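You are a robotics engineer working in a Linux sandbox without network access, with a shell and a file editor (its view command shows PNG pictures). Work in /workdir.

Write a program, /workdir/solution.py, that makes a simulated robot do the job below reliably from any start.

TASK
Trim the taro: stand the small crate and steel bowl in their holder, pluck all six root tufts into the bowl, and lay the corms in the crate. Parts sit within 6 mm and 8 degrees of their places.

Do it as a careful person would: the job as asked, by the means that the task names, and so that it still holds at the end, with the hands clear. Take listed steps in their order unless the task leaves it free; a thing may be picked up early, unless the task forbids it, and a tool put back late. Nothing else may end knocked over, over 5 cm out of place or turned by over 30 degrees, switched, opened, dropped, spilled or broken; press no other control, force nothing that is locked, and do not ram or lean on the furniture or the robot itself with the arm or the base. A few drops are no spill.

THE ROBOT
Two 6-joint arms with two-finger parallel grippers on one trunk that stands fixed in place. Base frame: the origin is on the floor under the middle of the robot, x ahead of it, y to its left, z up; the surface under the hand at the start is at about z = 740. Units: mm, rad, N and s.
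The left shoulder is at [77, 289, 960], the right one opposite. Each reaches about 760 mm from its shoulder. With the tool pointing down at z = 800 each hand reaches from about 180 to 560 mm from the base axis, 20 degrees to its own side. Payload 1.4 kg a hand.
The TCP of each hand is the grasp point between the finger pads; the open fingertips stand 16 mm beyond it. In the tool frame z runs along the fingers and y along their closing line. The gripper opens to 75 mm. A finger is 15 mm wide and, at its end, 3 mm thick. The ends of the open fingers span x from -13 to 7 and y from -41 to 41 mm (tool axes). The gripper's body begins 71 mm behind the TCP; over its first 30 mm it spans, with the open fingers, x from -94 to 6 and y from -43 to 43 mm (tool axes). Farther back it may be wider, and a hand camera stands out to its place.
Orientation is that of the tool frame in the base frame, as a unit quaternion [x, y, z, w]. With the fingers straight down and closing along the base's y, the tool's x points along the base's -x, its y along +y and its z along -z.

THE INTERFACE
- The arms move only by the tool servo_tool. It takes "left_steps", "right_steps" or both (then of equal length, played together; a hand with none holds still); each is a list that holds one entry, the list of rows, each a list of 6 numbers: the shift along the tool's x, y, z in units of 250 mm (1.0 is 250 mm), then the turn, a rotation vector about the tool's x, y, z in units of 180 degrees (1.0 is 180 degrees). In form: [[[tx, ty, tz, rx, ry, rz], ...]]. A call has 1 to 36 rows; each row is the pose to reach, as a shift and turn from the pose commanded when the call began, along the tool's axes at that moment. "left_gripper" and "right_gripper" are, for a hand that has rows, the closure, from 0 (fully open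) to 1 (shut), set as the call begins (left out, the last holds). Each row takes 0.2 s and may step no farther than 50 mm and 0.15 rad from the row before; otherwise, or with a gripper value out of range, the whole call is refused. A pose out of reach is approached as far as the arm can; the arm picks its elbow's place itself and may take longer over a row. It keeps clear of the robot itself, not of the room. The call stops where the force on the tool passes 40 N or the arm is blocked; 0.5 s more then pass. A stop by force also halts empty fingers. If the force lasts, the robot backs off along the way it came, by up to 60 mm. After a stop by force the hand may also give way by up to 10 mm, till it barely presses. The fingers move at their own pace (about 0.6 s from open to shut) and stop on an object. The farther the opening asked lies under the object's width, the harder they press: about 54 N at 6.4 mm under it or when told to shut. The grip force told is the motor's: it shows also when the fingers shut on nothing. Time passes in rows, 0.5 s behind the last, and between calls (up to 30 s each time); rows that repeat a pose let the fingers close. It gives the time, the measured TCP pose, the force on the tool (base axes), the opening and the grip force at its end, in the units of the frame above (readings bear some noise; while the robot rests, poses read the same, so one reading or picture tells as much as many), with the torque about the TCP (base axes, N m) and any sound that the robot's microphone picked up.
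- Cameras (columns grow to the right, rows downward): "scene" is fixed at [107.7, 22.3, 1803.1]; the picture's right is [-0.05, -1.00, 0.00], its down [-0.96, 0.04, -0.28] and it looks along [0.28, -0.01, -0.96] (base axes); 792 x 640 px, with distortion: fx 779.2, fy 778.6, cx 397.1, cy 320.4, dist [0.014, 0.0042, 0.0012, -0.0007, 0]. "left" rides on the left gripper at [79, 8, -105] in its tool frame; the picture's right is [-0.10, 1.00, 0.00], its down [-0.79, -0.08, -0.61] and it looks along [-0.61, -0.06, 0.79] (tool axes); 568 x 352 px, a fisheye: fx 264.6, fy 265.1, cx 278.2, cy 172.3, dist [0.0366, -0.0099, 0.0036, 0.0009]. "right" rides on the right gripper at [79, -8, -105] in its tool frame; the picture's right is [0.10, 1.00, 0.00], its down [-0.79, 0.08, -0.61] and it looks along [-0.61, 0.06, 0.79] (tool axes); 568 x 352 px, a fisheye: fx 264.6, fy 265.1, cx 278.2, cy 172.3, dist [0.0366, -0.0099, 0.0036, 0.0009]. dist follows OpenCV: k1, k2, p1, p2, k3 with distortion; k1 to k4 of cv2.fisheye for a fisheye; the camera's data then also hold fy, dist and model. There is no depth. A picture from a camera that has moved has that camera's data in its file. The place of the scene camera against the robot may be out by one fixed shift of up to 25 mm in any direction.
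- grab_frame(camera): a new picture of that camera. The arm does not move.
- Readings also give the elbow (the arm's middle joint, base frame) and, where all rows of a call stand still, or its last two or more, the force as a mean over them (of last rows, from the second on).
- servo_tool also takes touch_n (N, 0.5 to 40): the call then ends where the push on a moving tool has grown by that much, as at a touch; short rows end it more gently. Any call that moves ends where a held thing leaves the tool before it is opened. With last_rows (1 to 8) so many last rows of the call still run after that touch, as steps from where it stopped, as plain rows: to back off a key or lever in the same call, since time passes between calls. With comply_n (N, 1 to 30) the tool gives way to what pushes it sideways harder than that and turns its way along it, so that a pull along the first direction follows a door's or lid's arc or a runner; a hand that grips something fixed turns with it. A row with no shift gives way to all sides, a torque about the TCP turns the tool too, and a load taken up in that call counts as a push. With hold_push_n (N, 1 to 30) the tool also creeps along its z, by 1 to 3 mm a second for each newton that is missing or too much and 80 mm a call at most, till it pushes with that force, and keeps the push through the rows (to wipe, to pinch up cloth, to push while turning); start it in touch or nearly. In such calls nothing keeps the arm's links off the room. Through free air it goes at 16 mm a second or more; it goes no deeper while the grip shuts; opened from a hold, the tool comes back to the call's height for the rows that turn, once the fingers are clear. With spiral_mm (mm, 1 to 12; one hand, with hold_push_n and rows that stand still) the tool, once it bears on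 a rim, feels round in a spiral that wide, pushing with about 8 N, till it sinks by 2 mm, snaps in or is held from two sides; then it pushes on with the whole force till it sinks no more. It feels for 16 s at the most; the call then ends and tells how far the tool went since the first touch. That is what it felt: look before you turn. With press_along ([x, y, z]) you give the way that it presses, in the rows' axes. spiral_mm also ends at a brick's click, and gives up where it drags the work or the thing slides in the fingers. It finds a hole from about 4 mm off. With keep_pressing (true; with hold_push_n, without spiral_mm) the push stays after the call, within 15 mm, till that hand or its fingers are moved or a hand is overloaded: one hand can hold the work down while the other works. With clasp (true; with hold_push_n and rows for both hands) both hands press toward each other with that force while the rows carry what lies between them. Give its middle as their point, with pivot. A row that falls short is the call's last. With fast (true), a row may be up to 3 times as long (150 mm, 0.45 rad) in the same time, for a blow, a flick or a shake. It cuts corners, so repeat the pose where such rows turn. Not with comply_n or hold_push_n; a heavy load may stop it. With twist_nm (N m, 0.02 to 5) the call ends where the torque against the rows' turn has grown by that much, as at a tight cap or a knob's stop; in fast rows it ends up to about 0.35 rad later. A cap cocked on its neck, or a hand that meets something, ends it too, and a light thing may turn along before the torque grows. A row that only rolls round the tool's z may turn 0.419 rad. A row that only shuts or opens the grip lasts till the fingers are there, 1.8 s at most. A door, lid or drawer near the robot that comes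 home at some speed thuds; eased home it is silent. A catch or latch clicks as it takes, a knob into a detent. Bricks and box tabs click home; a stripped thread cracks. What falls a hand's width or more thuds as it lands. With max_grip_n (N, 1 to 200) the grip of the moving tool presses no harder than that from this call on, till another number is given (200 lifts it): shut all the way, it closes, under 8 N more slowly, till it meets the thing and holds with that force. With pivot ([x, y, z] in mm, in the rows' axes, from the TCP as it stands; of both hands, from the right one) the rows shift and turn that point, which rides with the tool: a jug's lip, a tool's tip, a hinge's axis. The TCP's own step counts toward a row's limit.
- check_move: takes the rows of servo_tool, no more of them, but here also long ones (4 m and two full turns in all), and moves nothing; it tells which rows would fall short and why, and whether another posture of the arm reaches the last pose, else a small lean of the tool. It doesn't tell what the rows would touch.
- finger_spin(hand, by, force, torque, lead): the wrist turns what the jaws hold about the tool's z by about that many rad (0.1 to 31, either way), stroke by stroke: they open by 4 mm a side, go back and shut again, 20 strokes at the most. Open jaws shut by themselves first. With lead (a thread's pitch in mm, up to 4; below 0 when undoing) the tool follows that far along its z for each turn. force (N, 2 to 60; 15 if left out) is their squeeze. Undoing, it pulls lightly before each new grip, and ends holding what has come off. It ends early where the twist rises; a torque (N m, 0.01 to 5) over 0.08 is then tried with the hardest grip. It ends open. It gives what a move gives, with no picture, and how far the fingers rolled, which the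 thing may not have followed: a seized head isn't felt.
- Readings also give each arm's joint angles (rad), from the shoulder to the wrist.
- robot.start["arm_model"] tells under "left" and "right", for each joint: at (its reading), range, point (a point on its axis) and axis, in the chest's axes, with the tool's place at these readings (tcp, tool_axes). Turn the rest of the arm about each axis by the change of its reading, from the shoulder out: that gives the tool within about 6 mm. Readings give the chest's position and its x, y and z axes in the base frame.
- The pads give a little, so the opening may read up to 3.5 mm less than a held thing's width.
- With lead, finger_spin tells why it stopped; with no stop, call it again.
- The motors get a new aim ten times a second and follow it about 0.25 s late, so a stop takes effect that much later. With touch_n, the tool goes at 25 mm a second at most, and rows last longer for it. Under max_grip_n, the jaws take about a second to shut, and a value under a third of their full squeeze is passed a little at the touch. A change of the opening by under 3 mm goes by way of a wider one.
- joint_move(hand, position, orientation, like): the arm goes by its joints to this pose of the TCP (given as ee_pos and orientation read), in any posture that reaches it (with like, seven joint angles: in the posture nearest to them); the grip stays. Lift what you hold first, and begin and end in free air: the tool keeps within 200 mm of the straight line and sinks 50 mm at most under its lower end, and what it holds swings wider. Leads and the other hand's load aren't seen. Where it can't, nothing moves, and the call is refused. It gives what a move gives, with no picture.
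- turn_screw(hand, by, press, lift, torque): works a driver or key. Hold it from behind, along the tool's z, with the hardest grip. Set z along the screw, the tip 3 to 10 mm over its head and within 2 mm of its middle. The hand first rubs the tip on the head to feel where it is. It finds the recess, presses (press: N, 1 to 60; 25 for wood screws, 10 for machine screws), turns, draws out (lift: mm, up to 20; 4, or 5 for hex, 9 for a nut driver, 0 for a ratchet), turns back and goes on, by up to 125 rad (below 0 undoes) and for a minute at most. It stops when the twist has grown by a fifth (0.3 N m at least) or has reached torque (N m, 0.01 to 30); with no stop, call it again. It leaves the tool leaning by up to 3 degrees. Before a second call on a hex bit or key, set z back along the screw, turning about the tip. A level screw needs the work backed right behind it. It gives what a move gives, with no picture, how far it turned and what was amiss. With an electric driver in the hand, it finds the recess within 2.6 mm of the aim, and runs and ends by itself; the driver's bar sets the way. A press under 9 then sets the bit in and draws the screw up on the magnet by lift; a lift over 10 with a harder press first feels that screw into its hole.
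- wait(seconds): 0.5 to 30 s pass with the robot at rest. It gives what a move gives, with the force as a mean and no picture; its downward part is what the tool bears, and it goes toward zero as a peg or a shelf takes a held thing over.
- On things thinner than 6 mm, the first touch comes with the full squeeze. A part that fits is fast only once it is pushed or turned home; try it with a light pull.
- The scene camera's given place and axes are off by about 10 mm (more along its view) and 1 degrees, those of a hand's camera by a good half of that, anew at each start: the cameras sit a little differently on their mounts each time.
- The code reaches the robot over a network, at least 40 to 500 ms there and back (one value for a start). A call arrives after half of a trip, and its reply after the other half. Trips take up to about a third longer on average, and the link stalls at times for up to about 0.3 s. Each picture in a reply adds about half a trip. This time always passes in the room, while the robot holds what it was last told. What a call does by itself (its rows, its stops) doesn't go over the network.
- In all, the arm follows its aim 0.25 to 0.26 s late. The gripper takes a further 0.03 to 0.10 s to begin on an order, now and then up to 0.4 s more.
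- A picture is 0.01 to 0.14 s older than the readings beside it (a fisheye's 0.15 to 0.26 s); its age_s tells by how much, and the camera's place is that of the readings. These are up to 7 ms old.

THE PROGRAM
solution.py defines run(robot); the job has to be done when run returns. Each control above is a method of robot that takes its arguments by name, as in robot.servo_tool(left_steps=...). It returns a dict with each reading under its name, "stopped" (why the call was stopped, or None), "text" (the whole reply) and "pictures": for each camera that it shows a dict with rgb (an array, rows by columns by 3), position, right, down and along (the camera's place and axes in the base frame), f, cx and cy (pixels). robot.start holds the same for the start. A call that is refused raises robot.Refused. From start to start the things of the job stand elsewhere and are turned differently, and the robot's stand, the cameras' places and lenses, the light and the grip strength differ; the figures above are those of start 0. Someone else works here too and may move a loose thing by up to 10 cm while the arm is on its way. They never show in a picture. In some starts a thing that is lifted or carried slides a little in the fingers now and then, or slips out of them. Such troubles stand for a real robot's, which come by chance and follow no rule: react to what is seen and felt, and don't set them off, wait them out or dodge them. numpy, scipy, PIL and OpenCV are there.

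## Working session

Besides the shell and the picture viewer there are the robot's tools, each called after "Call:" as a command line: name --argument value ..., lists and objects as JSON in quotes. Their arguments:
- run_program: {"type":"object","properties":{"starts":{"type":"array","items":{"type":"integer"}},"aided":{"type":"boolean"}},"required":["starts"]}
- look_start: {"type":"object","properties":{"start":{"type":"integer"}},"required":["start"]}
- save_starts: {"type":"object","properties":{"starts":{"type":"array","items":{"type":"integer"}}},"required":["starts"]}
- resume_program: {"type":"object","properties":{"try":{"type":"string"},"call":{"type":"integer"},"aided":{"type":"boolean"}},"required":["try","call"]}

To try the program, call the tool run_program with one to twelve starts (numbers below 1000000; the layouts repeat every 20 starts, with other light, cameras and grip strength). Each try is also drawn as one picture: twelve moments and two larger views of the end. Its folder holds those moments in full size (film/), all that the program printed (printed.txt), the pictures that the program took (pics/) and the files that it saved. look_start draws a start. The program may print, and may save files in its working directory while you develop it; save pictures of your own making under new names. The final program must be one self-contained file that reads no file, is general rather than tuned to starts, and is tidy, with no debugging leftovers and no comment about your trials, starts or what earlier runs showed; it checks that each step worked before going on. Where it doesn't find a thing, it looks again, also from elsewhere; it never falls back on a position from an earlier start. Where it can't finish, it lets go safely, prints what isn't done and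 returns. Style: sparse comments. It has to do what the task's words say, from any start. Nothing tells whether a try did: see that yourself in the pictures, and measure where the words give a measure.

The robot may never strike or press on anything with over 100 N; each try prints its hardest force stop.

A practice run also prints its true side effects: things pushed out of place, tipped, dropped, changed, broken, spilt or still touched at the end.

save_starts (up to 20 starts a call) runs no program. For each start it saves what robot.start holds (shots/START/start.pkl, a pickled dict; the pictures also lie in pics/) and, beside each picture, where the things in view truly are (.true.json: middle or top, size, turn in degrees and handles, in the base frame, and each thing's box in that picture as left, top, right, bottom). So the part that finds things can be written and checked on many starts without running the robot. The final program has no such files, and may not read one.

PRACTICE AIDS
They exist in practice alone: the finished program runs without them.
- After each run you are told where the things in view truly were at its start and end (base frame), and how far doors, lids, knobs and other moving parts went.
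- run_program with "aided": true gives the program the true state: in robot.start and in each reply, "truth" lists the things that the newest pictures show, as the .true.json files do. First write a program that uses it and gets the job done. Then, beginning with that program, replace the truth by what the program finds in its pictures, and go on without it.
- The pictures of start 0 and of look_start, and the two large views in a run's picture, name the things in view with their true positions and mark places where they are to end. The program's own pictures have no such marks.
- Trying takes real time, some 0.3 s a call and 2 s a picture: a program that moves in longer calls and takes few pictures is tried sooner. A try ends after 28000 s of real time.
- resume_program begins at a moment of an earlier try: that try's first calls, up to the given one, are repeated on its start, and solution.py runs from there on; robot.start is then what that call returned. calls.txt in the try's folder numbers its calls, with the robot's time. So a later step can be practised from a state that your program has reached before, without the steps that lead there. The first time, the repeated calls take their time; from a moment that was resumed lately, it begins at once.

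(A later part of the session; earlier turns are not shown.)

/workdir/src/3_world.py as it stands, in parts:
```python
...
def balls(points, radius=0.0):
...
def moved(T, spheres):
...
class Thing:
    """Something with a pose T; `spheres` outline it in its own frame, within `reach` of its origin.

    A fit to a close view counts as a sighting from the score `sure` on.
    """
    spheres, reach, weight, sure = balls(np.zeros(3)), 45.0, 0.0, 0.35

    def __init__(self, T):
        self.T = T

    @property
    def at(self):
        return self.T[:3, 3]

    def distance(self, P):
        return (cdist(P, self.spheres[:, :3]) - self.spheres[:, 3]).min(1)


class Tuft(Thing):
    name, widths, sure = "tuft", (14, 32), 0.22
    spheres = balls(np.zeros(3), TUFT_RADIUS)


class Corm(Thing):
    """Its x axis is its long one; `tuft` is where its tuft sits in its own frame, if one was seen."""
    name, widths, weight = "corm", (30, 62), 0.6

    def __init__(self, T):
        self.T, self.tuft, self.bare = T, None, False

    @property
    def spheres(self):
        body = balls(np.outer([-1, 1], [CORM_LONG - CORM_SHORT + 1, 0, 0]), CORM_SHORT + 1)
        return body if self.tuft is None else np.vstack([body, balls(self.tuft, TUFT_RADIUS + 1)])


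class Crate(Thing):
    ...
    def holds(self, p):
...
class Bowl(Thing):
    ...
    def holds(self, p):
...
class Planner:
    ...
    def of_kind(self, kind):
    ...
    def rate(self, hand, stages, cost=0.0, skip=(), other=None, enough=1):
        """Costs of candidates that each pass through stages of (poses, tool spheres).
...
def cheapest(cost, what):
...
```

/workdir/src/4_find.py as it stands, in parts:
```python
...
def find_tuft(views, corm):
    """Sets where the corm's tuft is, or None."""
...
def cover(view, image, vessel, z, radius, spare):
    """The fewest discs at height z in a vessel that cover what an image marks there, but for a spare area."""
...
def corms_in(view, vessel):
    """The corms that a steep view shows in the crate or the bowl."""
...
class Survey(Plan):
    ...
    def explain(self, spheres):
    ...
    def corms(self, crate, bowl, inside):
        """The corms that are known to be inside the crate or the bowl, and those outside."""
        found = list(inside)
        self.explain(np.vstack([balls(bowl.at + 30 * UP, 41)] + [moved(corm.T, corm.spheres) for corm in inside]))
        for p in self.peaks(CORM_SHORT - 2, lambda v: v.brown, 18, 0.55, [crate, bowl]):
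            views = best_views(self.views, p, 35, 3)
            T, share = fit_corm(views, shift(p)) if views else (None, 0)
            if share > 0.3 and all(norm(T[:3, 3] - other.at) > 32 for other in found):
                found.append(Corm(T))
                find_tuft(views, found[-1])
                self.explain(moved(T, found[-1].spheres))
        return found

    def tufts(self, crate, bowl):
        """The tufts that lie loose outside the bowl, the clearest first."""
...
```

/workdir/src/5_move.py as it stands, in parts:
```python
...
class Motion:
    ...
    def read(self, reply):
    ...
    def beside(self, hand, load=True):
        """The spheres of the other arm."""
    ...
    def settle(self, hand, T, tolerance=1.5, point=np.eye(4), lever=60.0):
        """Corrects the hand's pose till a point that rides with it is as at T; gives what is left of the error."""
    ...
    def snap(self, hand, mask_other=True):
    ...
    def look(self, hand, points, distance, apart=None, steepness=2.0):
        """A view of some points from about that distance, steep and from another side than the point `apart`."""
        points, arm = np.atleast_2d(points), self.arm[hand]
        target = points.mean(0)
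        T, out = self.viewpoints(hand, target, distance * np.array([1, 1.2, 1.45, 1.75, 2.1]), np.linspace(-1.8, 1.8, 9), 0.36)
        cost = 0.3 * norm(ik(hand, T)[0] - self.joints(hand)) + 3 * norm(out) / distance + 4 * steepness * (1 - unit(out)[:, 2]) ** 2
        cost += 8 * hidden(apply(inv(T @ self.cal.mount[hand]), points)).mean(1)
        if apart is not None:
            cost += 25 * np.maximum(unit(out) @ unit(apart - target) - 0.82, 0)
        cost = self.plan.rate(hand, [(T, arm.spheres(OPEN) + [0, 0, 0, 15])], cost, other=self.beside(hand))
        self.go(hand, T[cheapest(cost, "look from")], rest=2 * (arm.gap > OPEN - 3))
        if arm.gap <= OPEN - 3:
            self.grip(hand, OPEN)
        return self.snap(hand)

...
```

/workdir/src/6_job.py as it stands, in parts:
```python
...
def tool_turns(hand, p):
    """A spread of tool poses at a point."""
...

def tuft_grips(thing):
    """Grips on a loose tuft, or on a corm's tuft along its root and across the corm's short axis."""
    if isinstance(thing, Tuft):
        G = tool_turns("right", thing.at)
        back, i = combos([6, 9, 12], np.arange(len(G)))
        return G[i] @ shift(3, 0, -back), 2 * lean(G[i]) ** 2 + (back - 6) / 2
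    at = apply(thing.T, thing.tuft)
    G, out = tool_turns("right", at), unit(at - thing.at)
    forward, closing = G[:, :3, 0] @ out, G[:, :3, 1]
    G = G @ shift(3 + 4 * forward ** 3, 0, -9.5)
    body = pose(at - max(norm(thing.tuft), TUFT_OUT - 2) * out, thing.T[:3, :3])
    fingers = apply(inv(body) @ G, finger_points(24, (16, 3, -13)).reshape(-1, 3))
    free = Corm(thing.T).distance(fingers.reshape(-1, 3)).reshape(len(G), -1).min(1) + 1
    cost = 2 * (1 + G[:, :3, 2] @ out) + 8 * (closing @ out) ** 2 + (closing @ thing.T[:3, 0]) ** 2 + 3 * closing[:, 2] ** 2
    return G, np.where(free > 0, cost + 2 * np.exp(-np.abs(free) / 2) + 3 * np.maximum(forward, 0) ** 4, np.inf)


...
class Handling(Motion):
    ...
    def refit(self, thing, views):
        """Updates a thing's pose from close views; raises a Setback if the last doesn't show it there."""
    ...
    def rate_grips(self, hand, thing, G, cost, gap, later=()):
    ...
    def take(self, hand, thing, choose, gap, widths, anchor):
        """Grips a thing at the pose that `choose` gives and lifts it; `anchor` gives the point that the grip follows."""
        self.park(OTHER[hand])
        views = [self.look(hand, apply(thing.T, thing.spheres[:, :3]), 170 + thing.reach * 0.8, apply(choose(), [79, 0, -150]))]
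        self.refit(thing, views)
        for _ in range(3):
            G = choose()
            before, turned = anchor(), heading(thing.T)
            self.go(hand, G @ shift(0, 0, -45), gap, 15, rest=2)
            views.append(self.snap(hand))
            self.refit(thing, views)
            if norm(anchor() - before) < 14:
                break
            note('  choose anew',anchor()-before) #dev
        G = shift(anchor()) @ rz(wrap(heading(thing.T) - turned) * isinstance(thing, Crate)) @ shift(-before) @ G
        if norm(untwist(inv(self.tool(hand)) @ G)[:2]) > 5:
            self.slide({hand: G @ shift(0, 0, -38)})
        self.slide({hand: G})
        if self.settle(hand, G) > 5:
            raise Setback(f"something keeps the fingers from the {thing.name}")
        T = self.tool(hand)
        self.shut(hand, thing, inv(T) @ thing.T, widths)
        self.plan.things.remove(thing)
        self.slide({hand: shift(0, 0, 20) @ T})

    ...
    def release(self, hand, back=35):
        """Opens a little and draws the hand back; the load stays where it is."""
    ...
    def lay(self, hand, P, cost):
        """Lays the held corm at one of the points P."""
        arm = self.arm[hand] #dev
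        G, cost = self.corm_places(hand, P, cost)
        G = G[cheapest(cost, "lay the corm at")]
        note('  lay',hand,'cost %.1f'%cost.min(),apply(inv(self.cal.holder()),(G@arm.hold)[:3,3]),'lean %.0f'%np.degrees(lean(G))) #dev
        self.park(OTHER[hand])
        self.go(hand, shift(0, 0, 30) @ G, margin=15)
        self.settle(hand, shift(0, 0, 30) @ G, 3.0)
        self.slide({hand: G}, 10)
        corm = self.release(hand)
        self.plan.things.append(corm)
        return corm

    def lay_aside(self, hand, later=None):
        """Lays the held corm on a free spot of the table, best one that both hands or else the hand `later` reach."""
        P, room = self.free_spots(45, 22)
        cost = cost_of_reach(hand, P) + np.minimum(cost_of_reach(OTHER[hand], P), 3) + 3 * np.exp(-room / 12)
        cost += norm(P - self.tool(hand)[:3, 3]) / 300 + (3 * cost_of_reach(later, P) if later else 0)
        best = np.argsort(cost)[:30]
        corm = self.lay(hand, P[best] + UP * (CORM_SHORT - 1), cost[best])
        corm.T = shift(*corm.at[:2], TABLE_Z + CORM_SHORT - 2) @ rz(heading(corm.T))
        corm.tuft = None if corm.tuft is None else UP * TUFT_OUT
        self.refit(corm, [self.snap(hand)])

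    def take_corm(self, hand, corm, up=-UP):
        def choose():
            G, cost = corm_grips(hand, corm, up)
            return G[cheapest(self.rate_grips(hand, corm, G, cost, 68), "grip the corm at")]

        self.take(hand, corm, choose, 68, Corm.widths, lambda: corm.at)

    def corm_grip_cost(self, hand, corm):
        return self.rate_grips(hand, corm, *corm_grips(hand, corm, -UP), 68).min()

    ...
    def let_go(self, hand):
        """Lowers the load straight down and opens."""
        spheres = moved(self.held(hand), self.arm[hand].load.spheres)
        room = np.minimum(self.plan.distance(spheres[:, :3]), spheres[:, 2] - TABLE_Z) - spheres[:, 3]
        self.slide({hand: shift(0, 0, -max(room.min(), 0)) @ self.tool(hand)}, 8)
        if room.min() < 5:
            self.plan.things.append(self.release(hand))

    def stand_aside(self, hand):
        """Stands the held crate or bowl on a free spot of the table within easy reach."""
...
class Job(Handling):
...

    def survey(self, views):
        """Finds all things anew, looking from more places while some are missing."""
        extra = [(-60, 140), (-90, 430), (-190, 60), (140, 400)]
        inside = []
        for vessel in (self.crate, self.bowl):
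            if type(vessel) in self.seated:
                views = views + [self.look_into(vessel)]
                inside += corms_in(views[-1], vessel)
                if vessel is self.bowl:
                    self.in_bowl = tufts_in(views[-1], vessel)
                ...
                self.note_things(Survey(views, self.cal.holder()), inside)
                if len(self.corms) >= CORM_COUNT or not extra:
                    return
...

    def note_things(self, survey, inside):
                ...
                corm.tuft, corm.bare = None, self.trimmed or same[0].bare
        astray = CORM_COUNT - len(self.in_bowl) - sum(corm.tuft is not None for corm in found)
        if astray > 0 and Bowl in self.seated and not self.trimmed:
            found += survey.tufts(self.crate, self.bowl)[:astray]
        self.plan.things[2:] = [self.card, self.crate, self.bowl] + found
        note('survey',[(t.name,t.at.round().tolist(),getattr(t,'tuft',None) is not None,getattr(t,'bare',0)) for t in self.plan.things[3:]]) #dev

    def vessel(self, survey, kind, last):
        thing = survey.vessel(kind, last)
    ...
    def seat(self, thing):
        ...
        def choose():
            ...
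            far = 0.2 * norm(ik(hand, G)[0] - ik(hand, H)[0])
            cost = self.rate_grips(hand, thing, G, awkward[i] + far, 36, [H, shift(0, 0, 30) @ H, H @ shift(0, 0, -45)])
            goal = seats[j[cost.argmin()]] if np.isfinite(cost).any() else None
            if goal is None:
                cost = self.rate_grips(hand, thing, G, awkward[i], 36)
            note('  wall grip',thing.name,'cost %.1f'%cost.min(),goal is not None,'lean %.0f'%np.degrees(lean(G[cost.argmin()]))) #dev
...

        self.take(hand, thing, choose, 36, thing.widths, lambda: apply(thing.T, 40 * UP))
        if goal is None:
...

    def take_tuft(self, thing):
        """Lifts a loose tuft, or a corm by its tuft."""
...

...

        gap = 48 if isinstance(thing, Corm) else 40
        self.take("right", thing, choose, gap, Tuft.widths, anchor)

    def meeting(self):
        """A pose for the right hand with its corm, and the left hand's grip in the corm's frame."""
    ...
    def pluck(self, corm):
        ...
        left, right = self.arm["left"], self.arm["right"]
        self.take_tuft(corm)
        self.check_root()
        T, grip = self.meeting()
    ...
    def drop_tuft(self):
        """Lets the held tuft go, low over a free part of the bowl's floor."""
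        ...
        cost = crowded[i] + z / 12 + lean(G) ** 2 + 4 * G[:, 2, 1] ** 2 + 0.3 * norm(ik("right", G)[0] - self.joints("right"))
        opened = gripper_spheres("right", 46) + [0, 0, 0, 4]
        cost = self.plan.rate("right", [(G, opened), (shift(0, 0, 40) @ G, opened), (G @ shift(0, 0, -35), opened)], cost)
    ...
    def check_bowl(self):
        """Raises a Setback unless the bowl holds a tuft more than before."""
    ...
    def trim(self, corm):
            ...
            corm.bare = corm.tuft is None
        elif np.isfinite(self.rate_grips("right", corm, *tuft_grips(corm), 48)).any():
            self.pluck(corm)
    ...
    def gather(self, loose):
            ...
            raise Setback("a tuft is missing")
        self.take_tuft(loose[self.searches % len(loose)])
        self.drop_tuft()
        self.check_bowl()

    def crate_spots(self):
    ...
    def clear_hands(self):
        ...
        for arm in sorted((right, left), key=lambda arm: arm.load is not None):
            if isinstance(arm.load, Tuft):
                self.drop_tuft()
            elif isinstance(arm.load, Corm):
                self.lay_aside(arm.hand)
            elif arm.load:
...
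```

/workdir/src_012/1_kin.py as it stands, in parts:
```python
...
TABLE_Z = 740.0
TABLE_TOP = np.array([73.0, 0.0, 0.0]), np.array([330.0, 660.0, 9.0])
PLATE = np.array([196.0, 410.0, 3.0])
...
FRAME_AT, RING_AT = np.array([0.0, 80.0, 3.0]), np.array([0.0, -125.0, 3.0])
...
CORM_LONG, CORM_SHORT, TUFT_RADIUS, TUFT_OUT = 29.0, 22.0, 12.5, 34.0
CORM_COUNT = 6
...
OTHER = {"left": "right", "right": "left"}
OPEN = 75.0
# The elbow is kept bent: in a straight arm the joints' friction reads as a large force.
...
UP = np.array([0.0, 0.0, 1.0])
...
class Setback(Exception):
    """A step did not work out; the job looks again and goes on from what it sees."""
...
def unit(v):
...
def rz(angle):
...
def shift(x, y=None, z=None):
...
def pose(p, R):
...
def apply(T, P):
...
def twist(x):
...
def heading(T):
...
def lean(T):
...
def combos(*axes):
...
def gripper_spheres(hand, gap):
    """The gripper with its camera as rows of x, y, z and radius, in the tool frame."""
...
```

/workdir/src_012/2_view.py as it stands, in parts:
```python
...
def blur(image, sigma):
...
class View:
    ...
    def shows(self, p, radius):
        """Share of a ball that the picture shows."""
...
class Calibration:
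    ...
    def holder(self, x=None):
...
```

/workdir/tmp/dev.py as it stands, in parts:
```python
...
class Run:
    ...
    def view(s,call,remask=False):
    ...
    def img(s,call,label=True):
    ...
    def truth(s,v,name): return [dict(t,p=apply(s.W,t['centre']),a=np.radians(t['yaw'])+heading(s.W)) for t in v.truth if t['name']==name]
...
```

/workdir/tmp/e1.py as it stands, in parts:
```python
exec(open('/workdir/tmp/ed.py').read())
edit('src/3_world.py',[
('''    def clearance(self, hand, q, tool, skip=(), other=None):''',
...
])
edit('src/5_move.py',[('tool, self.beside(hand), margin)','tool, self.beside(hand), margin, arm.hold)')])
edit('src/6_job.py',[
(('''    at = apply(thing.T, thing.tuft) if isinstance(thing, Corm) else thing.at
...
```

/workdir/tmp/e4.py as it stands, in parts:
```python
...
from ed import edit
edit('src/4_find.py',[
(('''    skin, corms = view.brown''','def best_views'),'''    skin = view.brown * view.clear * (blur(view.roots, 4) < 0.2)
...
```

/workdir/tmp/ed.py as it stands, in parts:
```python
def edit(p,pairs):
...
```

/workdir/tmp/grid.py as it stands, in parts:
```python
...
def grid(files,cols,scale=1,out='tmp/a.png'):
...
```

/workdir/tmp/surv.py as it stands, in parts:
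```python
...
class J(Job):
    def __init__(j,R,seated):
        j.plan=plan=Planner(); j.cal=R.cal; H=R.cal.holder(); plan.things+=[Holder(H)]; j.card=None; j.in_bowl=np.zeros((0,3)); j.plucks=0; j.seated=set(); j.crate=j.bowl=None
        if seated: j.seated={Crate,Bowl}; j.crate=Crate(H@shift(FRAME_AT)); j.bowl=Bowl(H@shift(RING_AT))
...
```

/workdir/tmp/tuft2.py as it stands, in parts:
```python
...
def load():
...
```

```bash
cd /workdir; cat > tmp/t1.py <<'E'
exec(open('/workdir/tmp/dev.py').read())
def show(n,a,b):
    R=Run(n); print(n)
    for i in range(a,b+1):
        nm,kw,rep=R.log[i-1]
        if nm!='servo_tool': continue
        print(i,len(list(kw.values())[0][0]),{k:(np.round(rep[k],1).tolist() if not isinstance(rep[k],str) else rep[k]) for k in rep if any(s in k for s in('ft_force','gap','ee_pos','finger_force','reach','heard','joint')) and (k.startswith(list(kw)[0][:4]) or 'reach' in k or 'heard' in k)},rep['stopped'])
        print('     ',[(t['name'][:8],t['centre'],t['tilt']) for t in (rep.get('truth') or []) if 'crate' in t['name']])
show('013_start30',50,53); show('013_start28',124,127); show('013_start24',52,55)
E
python tmp/t1.py
```

```text
013_start30
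50 1 {'left_ee_pos': [628.9, 475.5, 802.8], 'left_ft_force': [-5.4, -1.5, 0.8], 'left_finger_gap': 5.7, 'left_finger_force': 55.3, 'left_joint angles': [-0.3, 1.0, 0.0, 1.0, 0.4, 1.5, -0.2], "left joints allow a turn about the tool's z of": [1.9, -2.3]} None
      [('small cr', [657.0, 369.0, 778.0], 0)]
51 5 {'left_ee_pos': [631.3, 477.7, 823.2], 'left_ft_force': [6.4, 2.4, -3.8], 'left_finger_gap': 5.7, 'left_finger_force': 54.8, 'left_joint angles': [-0.3, 1.0, 0.0, 1.0, 0.5, 1.5, -0.2], "left joints allow a turn about the tool's z of": [1.9, -2.3]} None
      [('small cr', [660.0, 369.0, 796.0], 0)]
52 23 {'left_ee_pos': [657.3, 259.2, 869.0], 'left_ft_force': [-6.6, 0.6, 0.0], 'left_finger_gap': 0.0, 'left_finger_force': 41.8, 'left_joint angles': [0.1, 0.9, 0.0, 1.1, 0.4, 1.6, 0.1], "left joints allow a turn about the tool's z of": [2.1, -1.9]} stopped in row 14 (left hand): the held thing left the tool; the commanded pose is now the measured one
      [('small cr', [684.0, 265.0, 777.0], 0)]
53 4 {'left_ee_pos': [641.2, 260.6, 891.9], 'left_ft_force': [6.1, -0.3, 0.7], 'left_finger_gap': 0.0, 'left_finger_force': 41.8, 'left_joint angles': [0.1, 0.8, 0.0, 1.2, 0.4, 1.6, 0.1], "left joints allow a turn about the tool's z of": [2.3, -1.9]} None
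      [('small cr', [684.0, 265.0, 777.0], 0)]
013_start28
124 3 {'right_ee_pos': [559.0, -211.7, 796.3], 'right_ft_force': [-4.9, -2.3, 1.1], 'right_finger_gap': 4.1, 'right_finger_force': 52.1, 'right_joint angles': [0.4, 0.9, 0.0, 1.4, 0.6, 2.4, 1.7], "right joints allow a turn about the tool's z of": [0.2, -0.3]} None
      [('small cr', [616.0, 7.0, 781.0], 0)]
125 1 {'right_ee_pos': [559.2, -211.2, 796.7], 'right_ft_force': [-0.8, 0.2, 0.5], 'right_finger_gap': 24.1, 'right_finger_force': 0.0, 'right_joint angles': [0.4, 0.9, 0.0, 1.4, 0.6, 2.4, 1.7], "right joints allow a turn about the tool's z of": [0.2, -0.5]} None
      [('small cr', [616.0, 7.0, 781.0], 0)]
126 8 {'right_ee_pos': [554.8, -205.9, 798.7], 'right_ft_force': [0.4, -0.3, -2.8], 'right_finger_gap': 24.1, 'right_finger_force': 0.1, 'right_joint angles': [0.4, 0.9, 0.0, 1.4, 0.7, 2.4, 1.8], 'right hand out of reach, approached as far as the arm can': 'row 3 (row 3: the arm would meet the other arm; short by 6.0 mm and 0.0 rad)', "right joints allow a turn about the tool's z of": [0.0, -0.3]} None
      [('small cr', [616.0, 7.0, 781.0], 0)]
127 5 {'left_ee_pos': [573.7, -10.2, 919.8], 'left_ft_force': [6.6, -3.1, -0.4], 'left_finger_gap': 74.2, 'left_finger_force': 0.1, 'left_joint angles': [0.5, 0.7, 0.0, 1.5, 0.2, 1.1, -1.9], "left joints allow a turn about the tool's z of": [0.2, -4.0]} None
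      [('small cr', [616.0, 7.0, 781.0], 0)]
013_start24
52 8 {'left_ee_pos': [556.1, -43.2, 844.5], 'left_ft_force': [1.5, -0.6, 1.4], 'left_finger_gap': 0.0, 'left_finger_force': 42.2, 'left_joint angles': [0.4, 1.1, 0.0, 0.9, 0.6, 0.8, -0.8], "left joints allow a turn about the tool's z of": [1.2, -0.7]} None
      [('small cr', [652.0, 71.0, 790.0], 0)]
53 5 {'left_ee_pos': [555.0, -18.8, 857.8], 'left_ft_force': [4.6, -2.4, -0.7], 'left_finger_gap': 0.0, 'left_finger_force': 42.0, 'left_joint angles': [0.4, 1.1, 0.0, 0.8, 0.8, 0.8, -0.8], "left joints allow a turn about the tool's z of": [1.2, -0.7]} None
      [('small cr', [652.0, 71.0, 790.0], 0)]
54 21 {'left_ee_pos': [253.4, 388.8, 1008.7], 'left_ft_force': [1.9, -0.3, 2.2], 'left_finger_gap': 0.0, 'left_finger_force': 42.2, 'left_joint angles': [-0.4, 0.1, 0.0, 1.7, 1.5, 1.6, 0.1], 'left hand out of reach, approached as far as the arm can': 'row 20 (row 20: joint 4 at its end (1 is at the shoulder); short by 7.0 mm and 0.035 rad)', "left joints allow a turn about the tool's z of": [1.0, -0.7]} None
      [('small cr', [652.0, 71.0, 790.0], 0)]
55 16 {'left_ee_pos': [183.5, 140.7, 988.3], 'left_ft_force': [0.8, 0.6, 0.6], 'left_finger_gap': 74.5, 'left_finger_force': 0.0, 'left_joint angles': [0.9, -0.0, 0.0, 1.8, 1.4, 1.6, 0.1], "left joints allow a turn about the tool's z of": [2.3, -2.1]} None
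      [('small cr', [652.0, 71.0, 790.0], 0)]
```

```bash
cd /workdir; cat > tmp/t1.py <<'E'
exec(open('/workdir/tmp/dev.py').read())
for n in ('013_start30','012_start30'):
    R=Run(n); seen=set()
    for i,(nm,kw,rep) in enumerate(R.log[:80]):
        for t in rep.get('truth') or []:
            if 'leaf' in t['name'] and str(t) not in seen: seen.add(str(t)); print(n,i+1,t)
R=Run('013_start30'); nm,kw,rep=R.log[50]; T0=pose(rep['left_ee_pos'],Rotation.from_quat(rep['left_orientation']).as_matrix())
rows=np.array(R.log[51][1]['left_steps'][0])*np.repeat([250,np.pi],3); print(np.array([(T0@twist(r))[:3,3] for r in rows]).round().tolist())
grid([R.img(c) for c in R.calls if c in (42,44)or 54<c<62],2,1.0)
E
python tmp/t1.py; awk -F'[][ ]' '$2>=40 && $2<=56' runs/012_start30/dev.txt | cut -c1-130 | tail -12
```

```text
013_start30 15 {'name': 'leaflet', 'centre': [887.0, -85.0, 873.0], 'size': [420.0, 193.0, 265.0], 'yaw': -87.0, 'tilt': 0, 'foot_top_z': [740.0, 1005.0]}
012_start30 15 {'name': 'leaflet', 'centre': [887.0, -85.0, 873.0], 'size': [420.0, 193.0, 265.0], 'yaw': -87.0, 'tilt': 0, 'foot_top_z': [740.0, 1005.0]}
[[633.0, 478.0, 827.0], [635.0, 478.0, 839.0], [635.0, 478.0, 851.0], [635.0, 477.0, 856.0], [636.0, 471.0, 854.0], [640.0, 454.0, 850.0], [647.0, 423.0, 849.0], [651.0, 393.0, 849.0], [654.0, 362.0, 848.0], [656.0, 331.0, 848.0], [655.0, 300.0, 848.0], [654.0, 269.0, 848.0], [650.0, 238.0, 848.0], [645.0, 208.0, 849.0], [639.0, 178.0, 849.0], [631.0, 148.0, 850.0], [621.0, 119.0, 850.0], [614.0, 101.0, 851.0], [612.0, 95.0, 851.0], [611.0, 95.0, 846.0], [609.0, 96.0, 832.0], [608.0, 96.0, 818.0], [607.0, 96.0, 813.0]]
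[44 114s]   refit crate 1 share 0.79 [ 0.31  0.45 -0.99]
[44 114s]   refit crate 2 share 0.92 [ 0.52  0.4  -1.09]
[44 114s]     truth err crate [-0.1  1.6 -3. ] yaw 1 tilt 0
[46 118s]     settle 2.0 -> 1.4 in 1
[47 119s]   shut left crate 5.7
[49 126s]     settle 1.9 -> 2.1 in 0
[52 130s]   hover share 0.91 change [ 0.12 -1.28 -1.28  0.33  0.06  0.22] off [ 0.1  -2.22  0.67  0.18  0.11  0.33]
[52 130s]     truth err crate [ 2.5 -0.7 -1.4] yaw 0 tilt 5
[53 133s]   way [ 6.66 -6.66 14.39] [ 7.91 -8.46 15.24 -3.4  -3.78 -0.21]
[54 135s]   way [-6.34  6.34 13.39] [-3.56  2.19 15.62 -3.93 -3.99 -0.32]
[55 137s]   way [-4.  4. -1.] [-3.15  2.02  1.67 -0.54 -0.49 -0.16]
[56 139s]   down [-2.12  2.13 -2.22  0.1   0.36  0.1 ]
```

View /workdir/runs/013_start30/film.png

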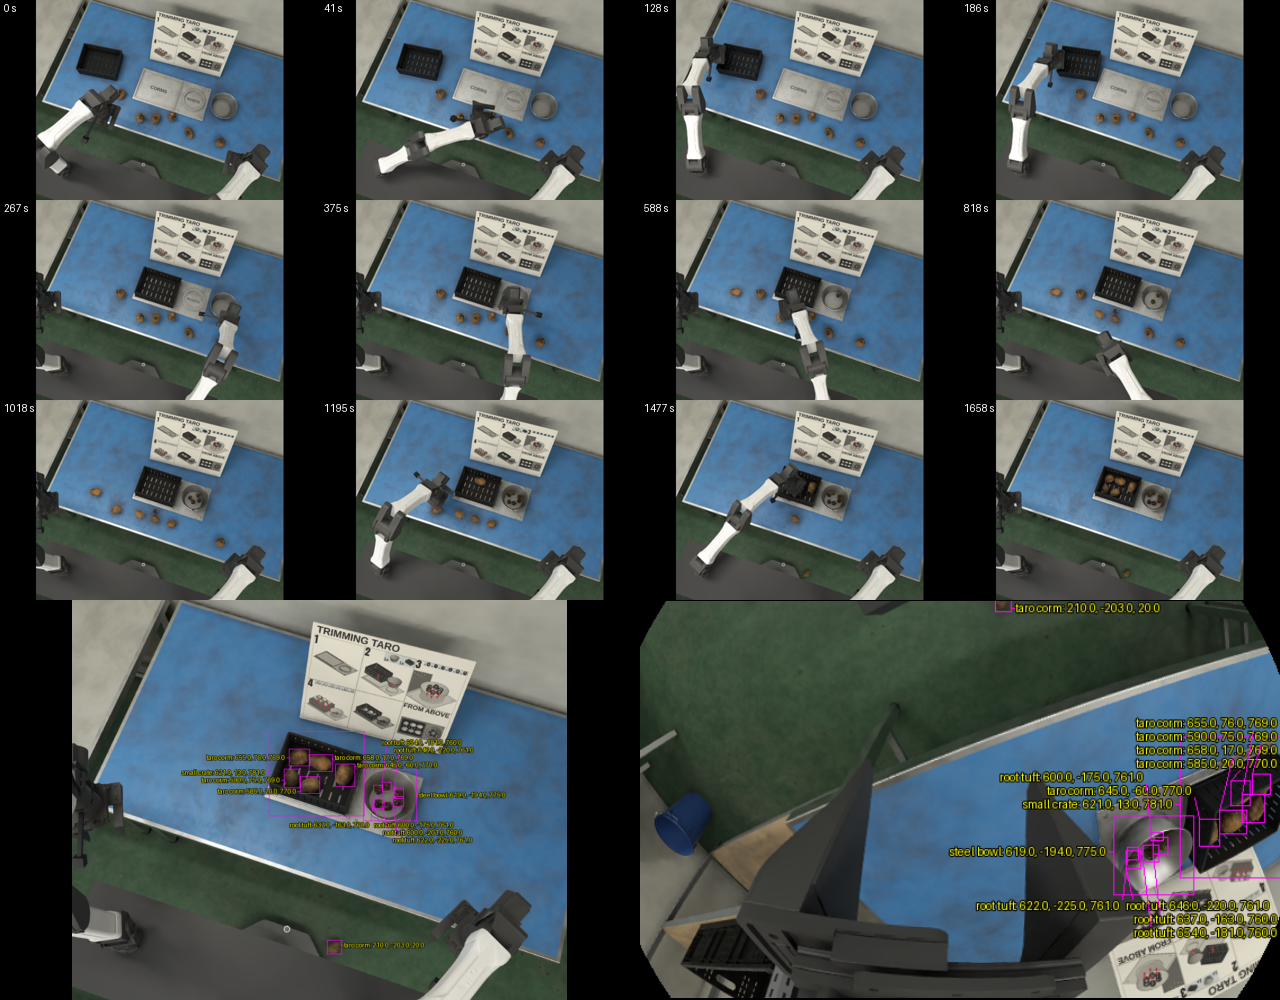

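```bash
cd /workdir; awk -F'[][ ]' '$2>=500 && $2<=517' runs/013_start36/dev.txt | cut -c1-200; echo; awk -F'[][ ]' '$2>=357 && $2<=447' runs/013_start38/dev.txt | grep -v vessel | sed "s/('corm[^)]*), //g" | cut -c1-220;  echo; awk -F'[][ ]' '$2>=356 && $2<=404' runs/013_start26/dev.txt | grep -v vessel | sed "s/('corm[^)]*), //g" | cut -c1-220
```

```text
[501 1226s]     settle 5.4 -> 3.4 in 2
[507 1238s]   in crate 5 of 5
[507 1238s] STEP 0 0 1
[507 1238s] crate next left [412.52 -96.87 759.64] grip 1.4 {'left': np.float64(9.14153101190833), 'right': np.float64(16.43219119456809)}
[509 1242s]   refit corm 1 share 1.00 [ 0.96 -0.68 -0.08]
[509 1242s]     truth err corm [ 1.6 -3.  -0.4] yaw -12 tilt 157
[511 1246s]   refit corm 1 share 1.00 [-1.85  0.65 -0.05]
[511 1246s]   refit corm 2 share 1.00 [-0.4   0.31  0.33]
[511 1246s]     truth err corm [ 1.2 -2.6 -0.1] yaw -13 tilt 157
[516 1254s]     settle 3.3 -> 5.2 in 4
[516 1254s] SETBACK something keeps the fingers from the corm

[357 888s]   in bowl 5 after 4
[357 888s] STEP 1 0 6
[357 888s] SETBACK no free pose to grip the tuft at
[376 928s] survey [('crate', [516.0, -88.0, 743.0], False, 0), ('bowl', [517.0, -293.0, 743.0], False, 0), ('tuft', [631.0, -331.0, 752.0], False, 0)]
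[376 928s] STEP 1 0 6
[378 932s]   refit tuft 1 share 0.81 [ 0.09 -0.41 -0.01]
[378 932s]     truth err tuft [ 1.6 -2.3  0.3] yaw -87 tilt 90
[380 939s]   refit tuft 1 share 0.00 [ 0. -0.  0.]
[380 939s] SETBACK the tuft is not where it was
[399 983s] survey [('crate', [516.0, -88.0, 743.0], False, 0), ('bowl', [517.0, -293.0, 743.0], False, 0), ('tuft', [628.0, -329.0, 752.0], False, 0)]
[399 983s] STEP 1 0 6
[401 988s]   refit tuft 1 share 0.54 [ 2.1  -0.4  -0.01]
[401 988s]     truth err tuft [ 0.6 -0.   0.3] yaw -87 tilt 90
[403 994s]   refit tuft 1 share 0.00 [ 0. -0.  0.]
[403 994s] SETBACK the tuft is not where it was
[422 1034s] survey [('crate', [516.0, -88.0, 743.0], False, 0), ('bowl', [517.0, -293.0, 743.0], False, 0), ('tuft', [634.0, -330.0, 752.0], False, 0)]
[422 1034s] STEP 1 0 6
[422 1034s] SETBACK no free pose to grip the tuft at
[441 1079s] survey [('crate', [516.0, -88.0, 743.0], False, 0), ('bowl', [517.0, -293.0, 743.0], False, 0), ('tuft', [628.0, -328.0, 752.0], False, 0)]
[441 1079s] STEP 1 1 7
[445 1092s]   refit corm 1 share 0.00 [0. 0. 0.]
[445 1092s] SETBACK the corm is not where it was

[358 861s]   in bowl 5 after 4
[358 861s] STEP 1 0 6
[358 861s] SETBACK no free pose to grip the tuft at
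[377 903s] survey [('crate', [523.0, -98.0, 743.0], False, 0), ('bowl', [521.0, -303.0, 743.0], False, 0), ('tuft', [549.0, -831.0, 754.0], False, 0)]
[377 903s] STEP 1 0 6
[380 917s]   refit tuft 1 share 0.00 [-0. -0.  0.]
[380 917s] SETBACK the tuft is not where it was
[399 961s] survey [('crate', [523.0, -98.0, 743.0], False, 0), ('bowl', [521.0, -303.0, 743.0], False, 0), ('tuft', [543.0, -827.0, 754.0], False, 0)]
[399 961s] STEP 1 0 6
[402 974s]   refit tuft 1 share 0.00 [-0.24 -0.12  0.  ]
[402 974s] SETBACK the tuft is not where it was
```

```bash
cd /workdir; grep "^\[441\|^\[48[0-9]" runs/013_start38/dev.txt | grep survey | cut -c1-520; cat > tmp/t1.py <<'E'
exec(open('/workdir/tmp/dev.py').read())
note=lambda *a:None
ims=[]
for n in ('013_start38','013_start24','013_start28','013_start31'):
    R=Run(n); H=R.cal.holder(); cr=Crate(H@shift(FRAME_AT)); bw=Bowl(H@shift(RING_AT))
    L=[int(l.split()[0][1:]) for l in open(R.dir+'/dev.txt') if '] survey' in l]
    for c in L:
        for k in [k for k in R.calls if k<=c][-2:]:
            v=R.view(k)
            if c<200: continue
            for ves in (cr,bw):
                if v.shows(ves.at+20*UP,40)<.9 or unit(v.eye-ves.at)[2]<.85: continue
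                tt=[t['p'] for t in R.truth(v,'root tuft') if ves.holds(t['p'])]; tc=[t for t in R.truth(v,'taro corm') if ves.holds(t['p'])]
                a=cover(v,blur(v.roots,1.5),ves,TUFT_RADIUS+2+3*(ves is cr),TUFT_RADIUS+4.5,158); b=corms_in(v,ves)
                flag='' if len(a)==len(tt) and len(b)==len(tc) else '  <<<'
                if flag or ves is cr and tt: print(n,k,ves.name,'tufts',len(a),len(tt),'corms',len(b),len(tc),flag)
                if len(b)>len(tc): ims.append(R.img(k))
if ims: grid(ims[:4],2,1.2)
E
python tmp/t1.py
```

```text
[441 1079s] survey [('crate', [516.0, -88.0, 743.0], False, 0), ('bowl', [517.0, -293.0, 743.0], False, 0), ('corm', [334.0, 87.0, 760.0], False, True), ('corm', [451.0, 110.0, 760.0], False, True), ('corm', [448.0, 241.0, 760.0], False, True), ('corm', [336.0, -27.0, 760.0], False, True), ('corm', [334.0, 194.0, 760.0], False, True), ('corm', [329.0, -131.0, 760.0], False, True), ('corm', [320.0, -838.0, 760.0], False, False), ('tuft', [628.0, -328.0, 752.0], False, 0)]
[485 1183s] survey [('crate', [516.0, -88.0, 743.0], False, 0), ('bowl', [517.0, -293.0, 743.0], False, 0), ('corm', [333.0, 86.0, 760.0], False, True), ('corm', [450.0, 112.0, 760.0], False, True), ('corm', [447.0, 240.0, 760.0], False, True), ('corm', [336.0, -28.0, 760.0], False, True), ('corm', [334.0, 194.0, 760.0], False, True), ('corm', [336.0, -127.0, 760.0], False, True), ('corm', [321.0, -838.0, 760.0], False, False), ('tuft', [631.0, -330.0, 752.0], False, 0)]
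013_start38 643 crate tufts 6 0 corms 5 5   <<<
013_start38 679 crate tufts 6 0 corms 6 6   <<<
013_start24 307 crate tufts 1 1 corms 0 0 
013_start24 344 crate tufts 1 1 corms 0 0 
013_start28 354 crate tufts 2 1 corms 0 0   <<<
013_start28 400 crate tufts 1 1 corms 0 0 
013_start28 547 crate tufts 6 1 corms 6 6   <<<
013_start31 262 crate tufts 2 1 corms 0 0   <<<
013_start31 400 crate tufts 2 1 corms 0 0   <<<
013_start31 419 crate tufts 2 1 corms 0 0   <<<
013_start31 438 crate tufts 2 1 corms 0 0   <<<
013_start31 457 crate tufts 3 1 corms 0 0   <<<
013_start31 478 crate tufts 2 1 corms 0 0   <<<
013_start31 497 crate tufts 3 1 corms 0 0   <<<
013_start31 516 crate tufts 2 1 corms 0 0   <<<
013_start31 535 crate tufts 2 1 corms 0 0   <<<
013_start31 617 crate tufts 6 1 corms 4 4   <<<
013_start31 669 crate tufts 6 1 corms 6 6   <<<
```

```bash
cd /workdir; cat > tmp/e2.py <<'E'
exec(open('/workdir/tmp/ed.py').read())
edit('src/1_kin.py',[('TABLE_TOP = np.array([73.0, 0.0, 0.0]), np.array([330.0, 660.0, 9.0])','TABLE_TOP = np.array([36.0, 0.0, 0.0]), np.array([293.0, 615.0, 9.0])')])
edit('src/3_world.py',[
('''    spheres, reach, weight, sure = balls(np.zeros(3)), 45.0, 0.0, 0.35
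''','''    spheres, reach, weight, sure, tuft = balls(np.zeros(3)), 45.0, 0.0, 0.35, None
'''),
('''name, widths, sure = "tuft", (14, 32), 0.22''','''name, widths, sure, radius = "tuft", (14, 32), 0.22, TUFT_RADIUS + 1'''),
('''name, widths, weight = "corm", (30, 62), 0.6''','''name, widths, weight, radius = "corm", (30, 62), 0.6, CORM_SHORT - 1'''),
('self.T, self.tuft, self.bare = T, None, False','self.T, self.bare = T, False'),
])
edit('src/4_find.py',[
('''        found = list(inside)
''','''        found, shares = list(inside), dict.fromkeys(inside, 2.0)
'''),
('''                find_tuft(views, found[-1])
                self.explain(moved(T, found[-1].spheres))
        return found
''','''                shares[found[-1]] = share
                find_tuft(views, found[-1])
                self.explain(moved(T, found[-1].spheres))
        return sorted(found, key=shares.get, reverse=True)[:CORM_COUNT]
'''),
])
edit('src/5_move.py',[
('''        cost = self.plan.rate(hand, [(T, arm.spheres(OPEN) + [0, 0, 0, 15])], cost, other=self.beside(hand))
''','''        centres, radii = self.beside(hand)
        cost = self.plan.rate(hand, [(T, arm.spheres(OPEN) + [0, 0, 0, 15])], cost, other=(centres, radii + 30))
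''')])
edit('src/6_job.py',[
('def tuft_grips(thing):','def tuft_grips(hand, thing):'),
('''        G = tool_turns("right", thing.at)
        back, i = combos([6, 9, 12], np.arange(len(G)))
        return G[i] @ shift(3, 0, -back), 2 * lean(G[i]) ** 2 + (back - 6) / 2
''','''        G = tool_turns(hand, thing.at)
        aside, back, i = combos([0, 5], [0, 3, 6], np.arange(len(G)))
        return G[i] @ shift(3 - aside, 0, -6 - back), 2 * lean(G[i]) ** 2 + (aside + back) / 2
'''),
('G, out = tool_turns("right", at), unit','G, out = tool_turns(hand, at), unit'),
('if self.settle(hand, G) > 5:','if self.settle(hand, G) > max(5, gap / 9):'),
('''        """Lays the held corm on a free spot of the table, best one that both hands or else the hand `later` reach."""''',
 '''        """Lays the held corm or tuft on a free spot of the table, best one that both hands or else the hand `later` reach."""'''),
('''        corm = self.lay(hand, P[best] + UP * (CORM_SHORT - 1), cost[best])
        corm.T = shift(*corm.at[:2], TABLE_Z + CORM_SHORT - 2) @ rz(heading(corm.T))
        corm.tuft = None if corm.tuft is None else UP * TUFT_OUT
        self.refit(corm, [self.snap(hand)])
''','''        thing = self.lay(hand, P[best] + UP * self.arm[hand].load.radius, cost[best])
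        thing.T = shift(*thing.at[:2], TABLE_Z + thing.radius - 1) @ rz(heading(thing.T))
        thing.tuft = None if thing.tuft is None else UP * TUFT_OUT
        self.refit(thing, [self.snap(hand)])
'''),
('''        """Lays the held corm at one of the points P."""''','''        """Lays the load with its middle at one of the points P."""'''),
('''        corm = self.release(hand)
        self.plan.things.append(corm)
        return corm
''','''        self.plan.things.append(self.release(hand))
        return self.plan.things[-1]
'''),
('''                if len(self.corms) >= CORM_COUNT or not extra:''','''                if len(self.corms) >= CORM_COUNT and self.tufts_astray() <= 0 or not extra:'''),
('''        astray = CORM_COUNT - len(self.in_bowl) - sum(corm.tuft is not None for corm in found)
        if astray > 0 and Bowl in self.seated and not self.trimmed:
            found += survey.tufts(self.crate, self.bowl)[:astray]
        self.plan.things[2:] = [self.card, self.crate, self.bowl] + found
''','''        self.plan.things[2:] = [self.card, self.crate, self.bowl] + found
        if self.tufts_astray() > 0:
            self.plan.things += survey.tufts(self.crate, self.bowl)[:self.tufts_astray()]
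'''),
('''    def survey(self, views):''','''    def tufts_astray(self):
        """How many of the tufts that were plucked are seen neither in the bowl nor loose, while it matters."""
        plucked = sum(corm.tuft is None for corm in self.corms) * (self.plucks > 0 and not self.trimmed)
        return plucked - len(self.in_bowl) - len(self.plan.of_kind(Tuft))

    def survey(self, views):'''),
(('''    def take_tuft(self, thing):''','''    def meeting('''),
'''    def tuft_grip(self, hand, thing):
        """The best grip on a loose tuft or on a corm's tuft, and its cost."""
        G, cost = tuft_grips(hand, thing)
        cost = self.rate_grips(hand, thing, G, cost, thing.opening)
        return G[cost.argmin()], cost.min()

    def take_tuft(self, hand, thing):
        """Lifts a loose tuft, or a corm by its tuft."""
        def anchor():
            if isinstance(thing, Corm) and thing.tuft is None:
                raise Setback("the corm's tuft is out of sight")
            return apply(thing.T, thing.tuft) if isinstance(thing, Corm) else thing.at

        def choose():
            anchor()
            G, cost = self.tuft_grip(hand, thing)
            cheapest(cost, "grip the tuft at")
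            return G

        self.take(hand, thing, choose, thing.opening, Tuft.widths, anchor)

'''),
('        self.take_tuft(corm)\n','        self.take_tuft("right", corm)\n'),
('''elif np.isfinite(self.rate_grips("right", corm, *tuft_grips(corm), 48)).any():''','''elif np.isfinite(self.tuft_grip("right", corm)[1]):'''),
('''        self.take_tuft(loose[self.searches % len(loose)])
        self.drop_tuft()
        self.check_bowl()
''','''        tuft = loose[self.searches % len(loose)]
        if np.isfinite(self.tuft_grip("right", tuft)[1]):
            self.take_tuft("right", tuft)
            self.drop_tuft()
            self.check_bowl()
        else:
            self.take_tuft("left", tuft)
            self.lay_aside("left", "right")
'''),
('''            if isinstance(arm.load, Tuft):
                self.drop_tuft()
            elif isinstance(arm.load, Corm):
''','''            if isinstance(arm.load, Tuft) and arm is right:
                self.drop_tuft()
            elif isinstance(arm.load, (Corm, Tuft)):
'''),
])
s=open('src/6_job.py').read().replace('thing.opening','48 if isinstance(thing, Corm) else 40'); open('src/6_job.py','w').write(s)
E
python tmp/e2.py; grep -n "48 if" src/6_job.py
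```

```text
382:        cost = self.rate_grips(hand, thing, G, cost, 48 if isinstance(thing, Corm) else 40)
398:        self.take(hand, thing, choose, 48 if isinstance(thing, Corm) else 40, Tuft.widths, anchor)
```

```bash
cd /workdir; sed -i 's/48 if isinstance(thing, Corm) else 40/TUFT_OPENING/' src/6_job.py; sed -i 's/^OPEN = 75.0/OPEN, CORM_OPENING, TUFT_OPENING, WALL_OPENING = 75.0, 68.0, 46.0, 36.0/' src/1_kin.py
python - <<'E'
import re
s=open('/workdir/src/6_job.py').read()
print(re.findall(r'.{40}\b(?:68|36|46)\b.{10}',s))
s=s.replace('cost, 68), "grip','cost, CORM_OPENING), "grip').replace('choose, 68,','choose, CORM_OPENING,').replace('-UP), 68)','-UP), CORM_OPENING)').replace('far, 36,','far, WALL_OPENING,').replace('awkward[i], 36)','awkward[i], WALL_OPENING)').replace('choose, 36,','choose, WALL_OPENING,').replace('gripper_spheres("right", 46)','gripper_spheres("right", TUFT_OPENING)')
open('/workdir/src/6_job.py','w').write(s)
E
grep -nE "\b(68|36|46)\b" src/6_job.py; sed -i 's/j.plucks=0; j.seated/j.plucks=0; j.trimmed=False; j.seated/' tmp/surv.py; timeout 500 python tmp/surv.py 013_start38 013_start26 013_start24 013_start28 2>&1 | cut -c1-150; python build.py dev/log.py
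```

```text
['st(self.rate_grips(hand, corm, G, cost, 68), "grip t', 'grips(hand, thing, G, awkward[i] + far, 36, [H, shif', '      opened = gripper_spheres("right", 46) + [0, 0,']
013_start38 [40, 97, 232, 328, 376, 399, 422, 441, 464, 485, 508, 529, 646, 682]
  corms 6 err [3. 2. 1. 3. 1. 4.] tufts on 6 loose [] bowl 0
  corms 6 err [1. 3. 1. 4. 2. 4.] tufts on 6 loose [] bowl 0
  corms 6 err [2. 6. 4. 2. 3. 2.] tufts on 3 loose [] bowl 1
013_start26 [40, 66, 171, 315, 377, 399, 421, 440, 459, 492, 613]
  corms 6 err [2. 2. 1. 3. 3. 3.] tufts on 6 loose [] bowl 0
  corms 6 err [2. 2. 2. 3. 4. 3.] tufts on 6 loose [] bowl 0
  corms 6 err [2. 2. 2. 2. 1. 4.] tufts on 5 loose [] bowl 0
013_start24 [40, 66, 133, 310, 347, 561]
  corms 6 err [1. 1. 2. 2. 3. 3.] tufts on 6 loose [] bowl 0
  corms 6 err [1. 2. 3. 3. 1. 2.] tufts on 6 loose [] bowl 0
  corms 6 err [3. 1. 2. 3. 2. 3.] tufts on 6 loose [] bowl 0
013_start28 [40, 58, 106, 144, 357, 403, 550]
  corms 6 err [1. 2. 2. 2. 3. 5.] tufts on 6 loose [] bowl 0
  corms 6 err [3. 1. 2. 3. 2. 3.] tufts on 6 loose [] bowl 0
  corms 6 err [1. 2. 1. 1. 1. 4.] tufts on 6 loose [] bowl 0
2083 lines
```

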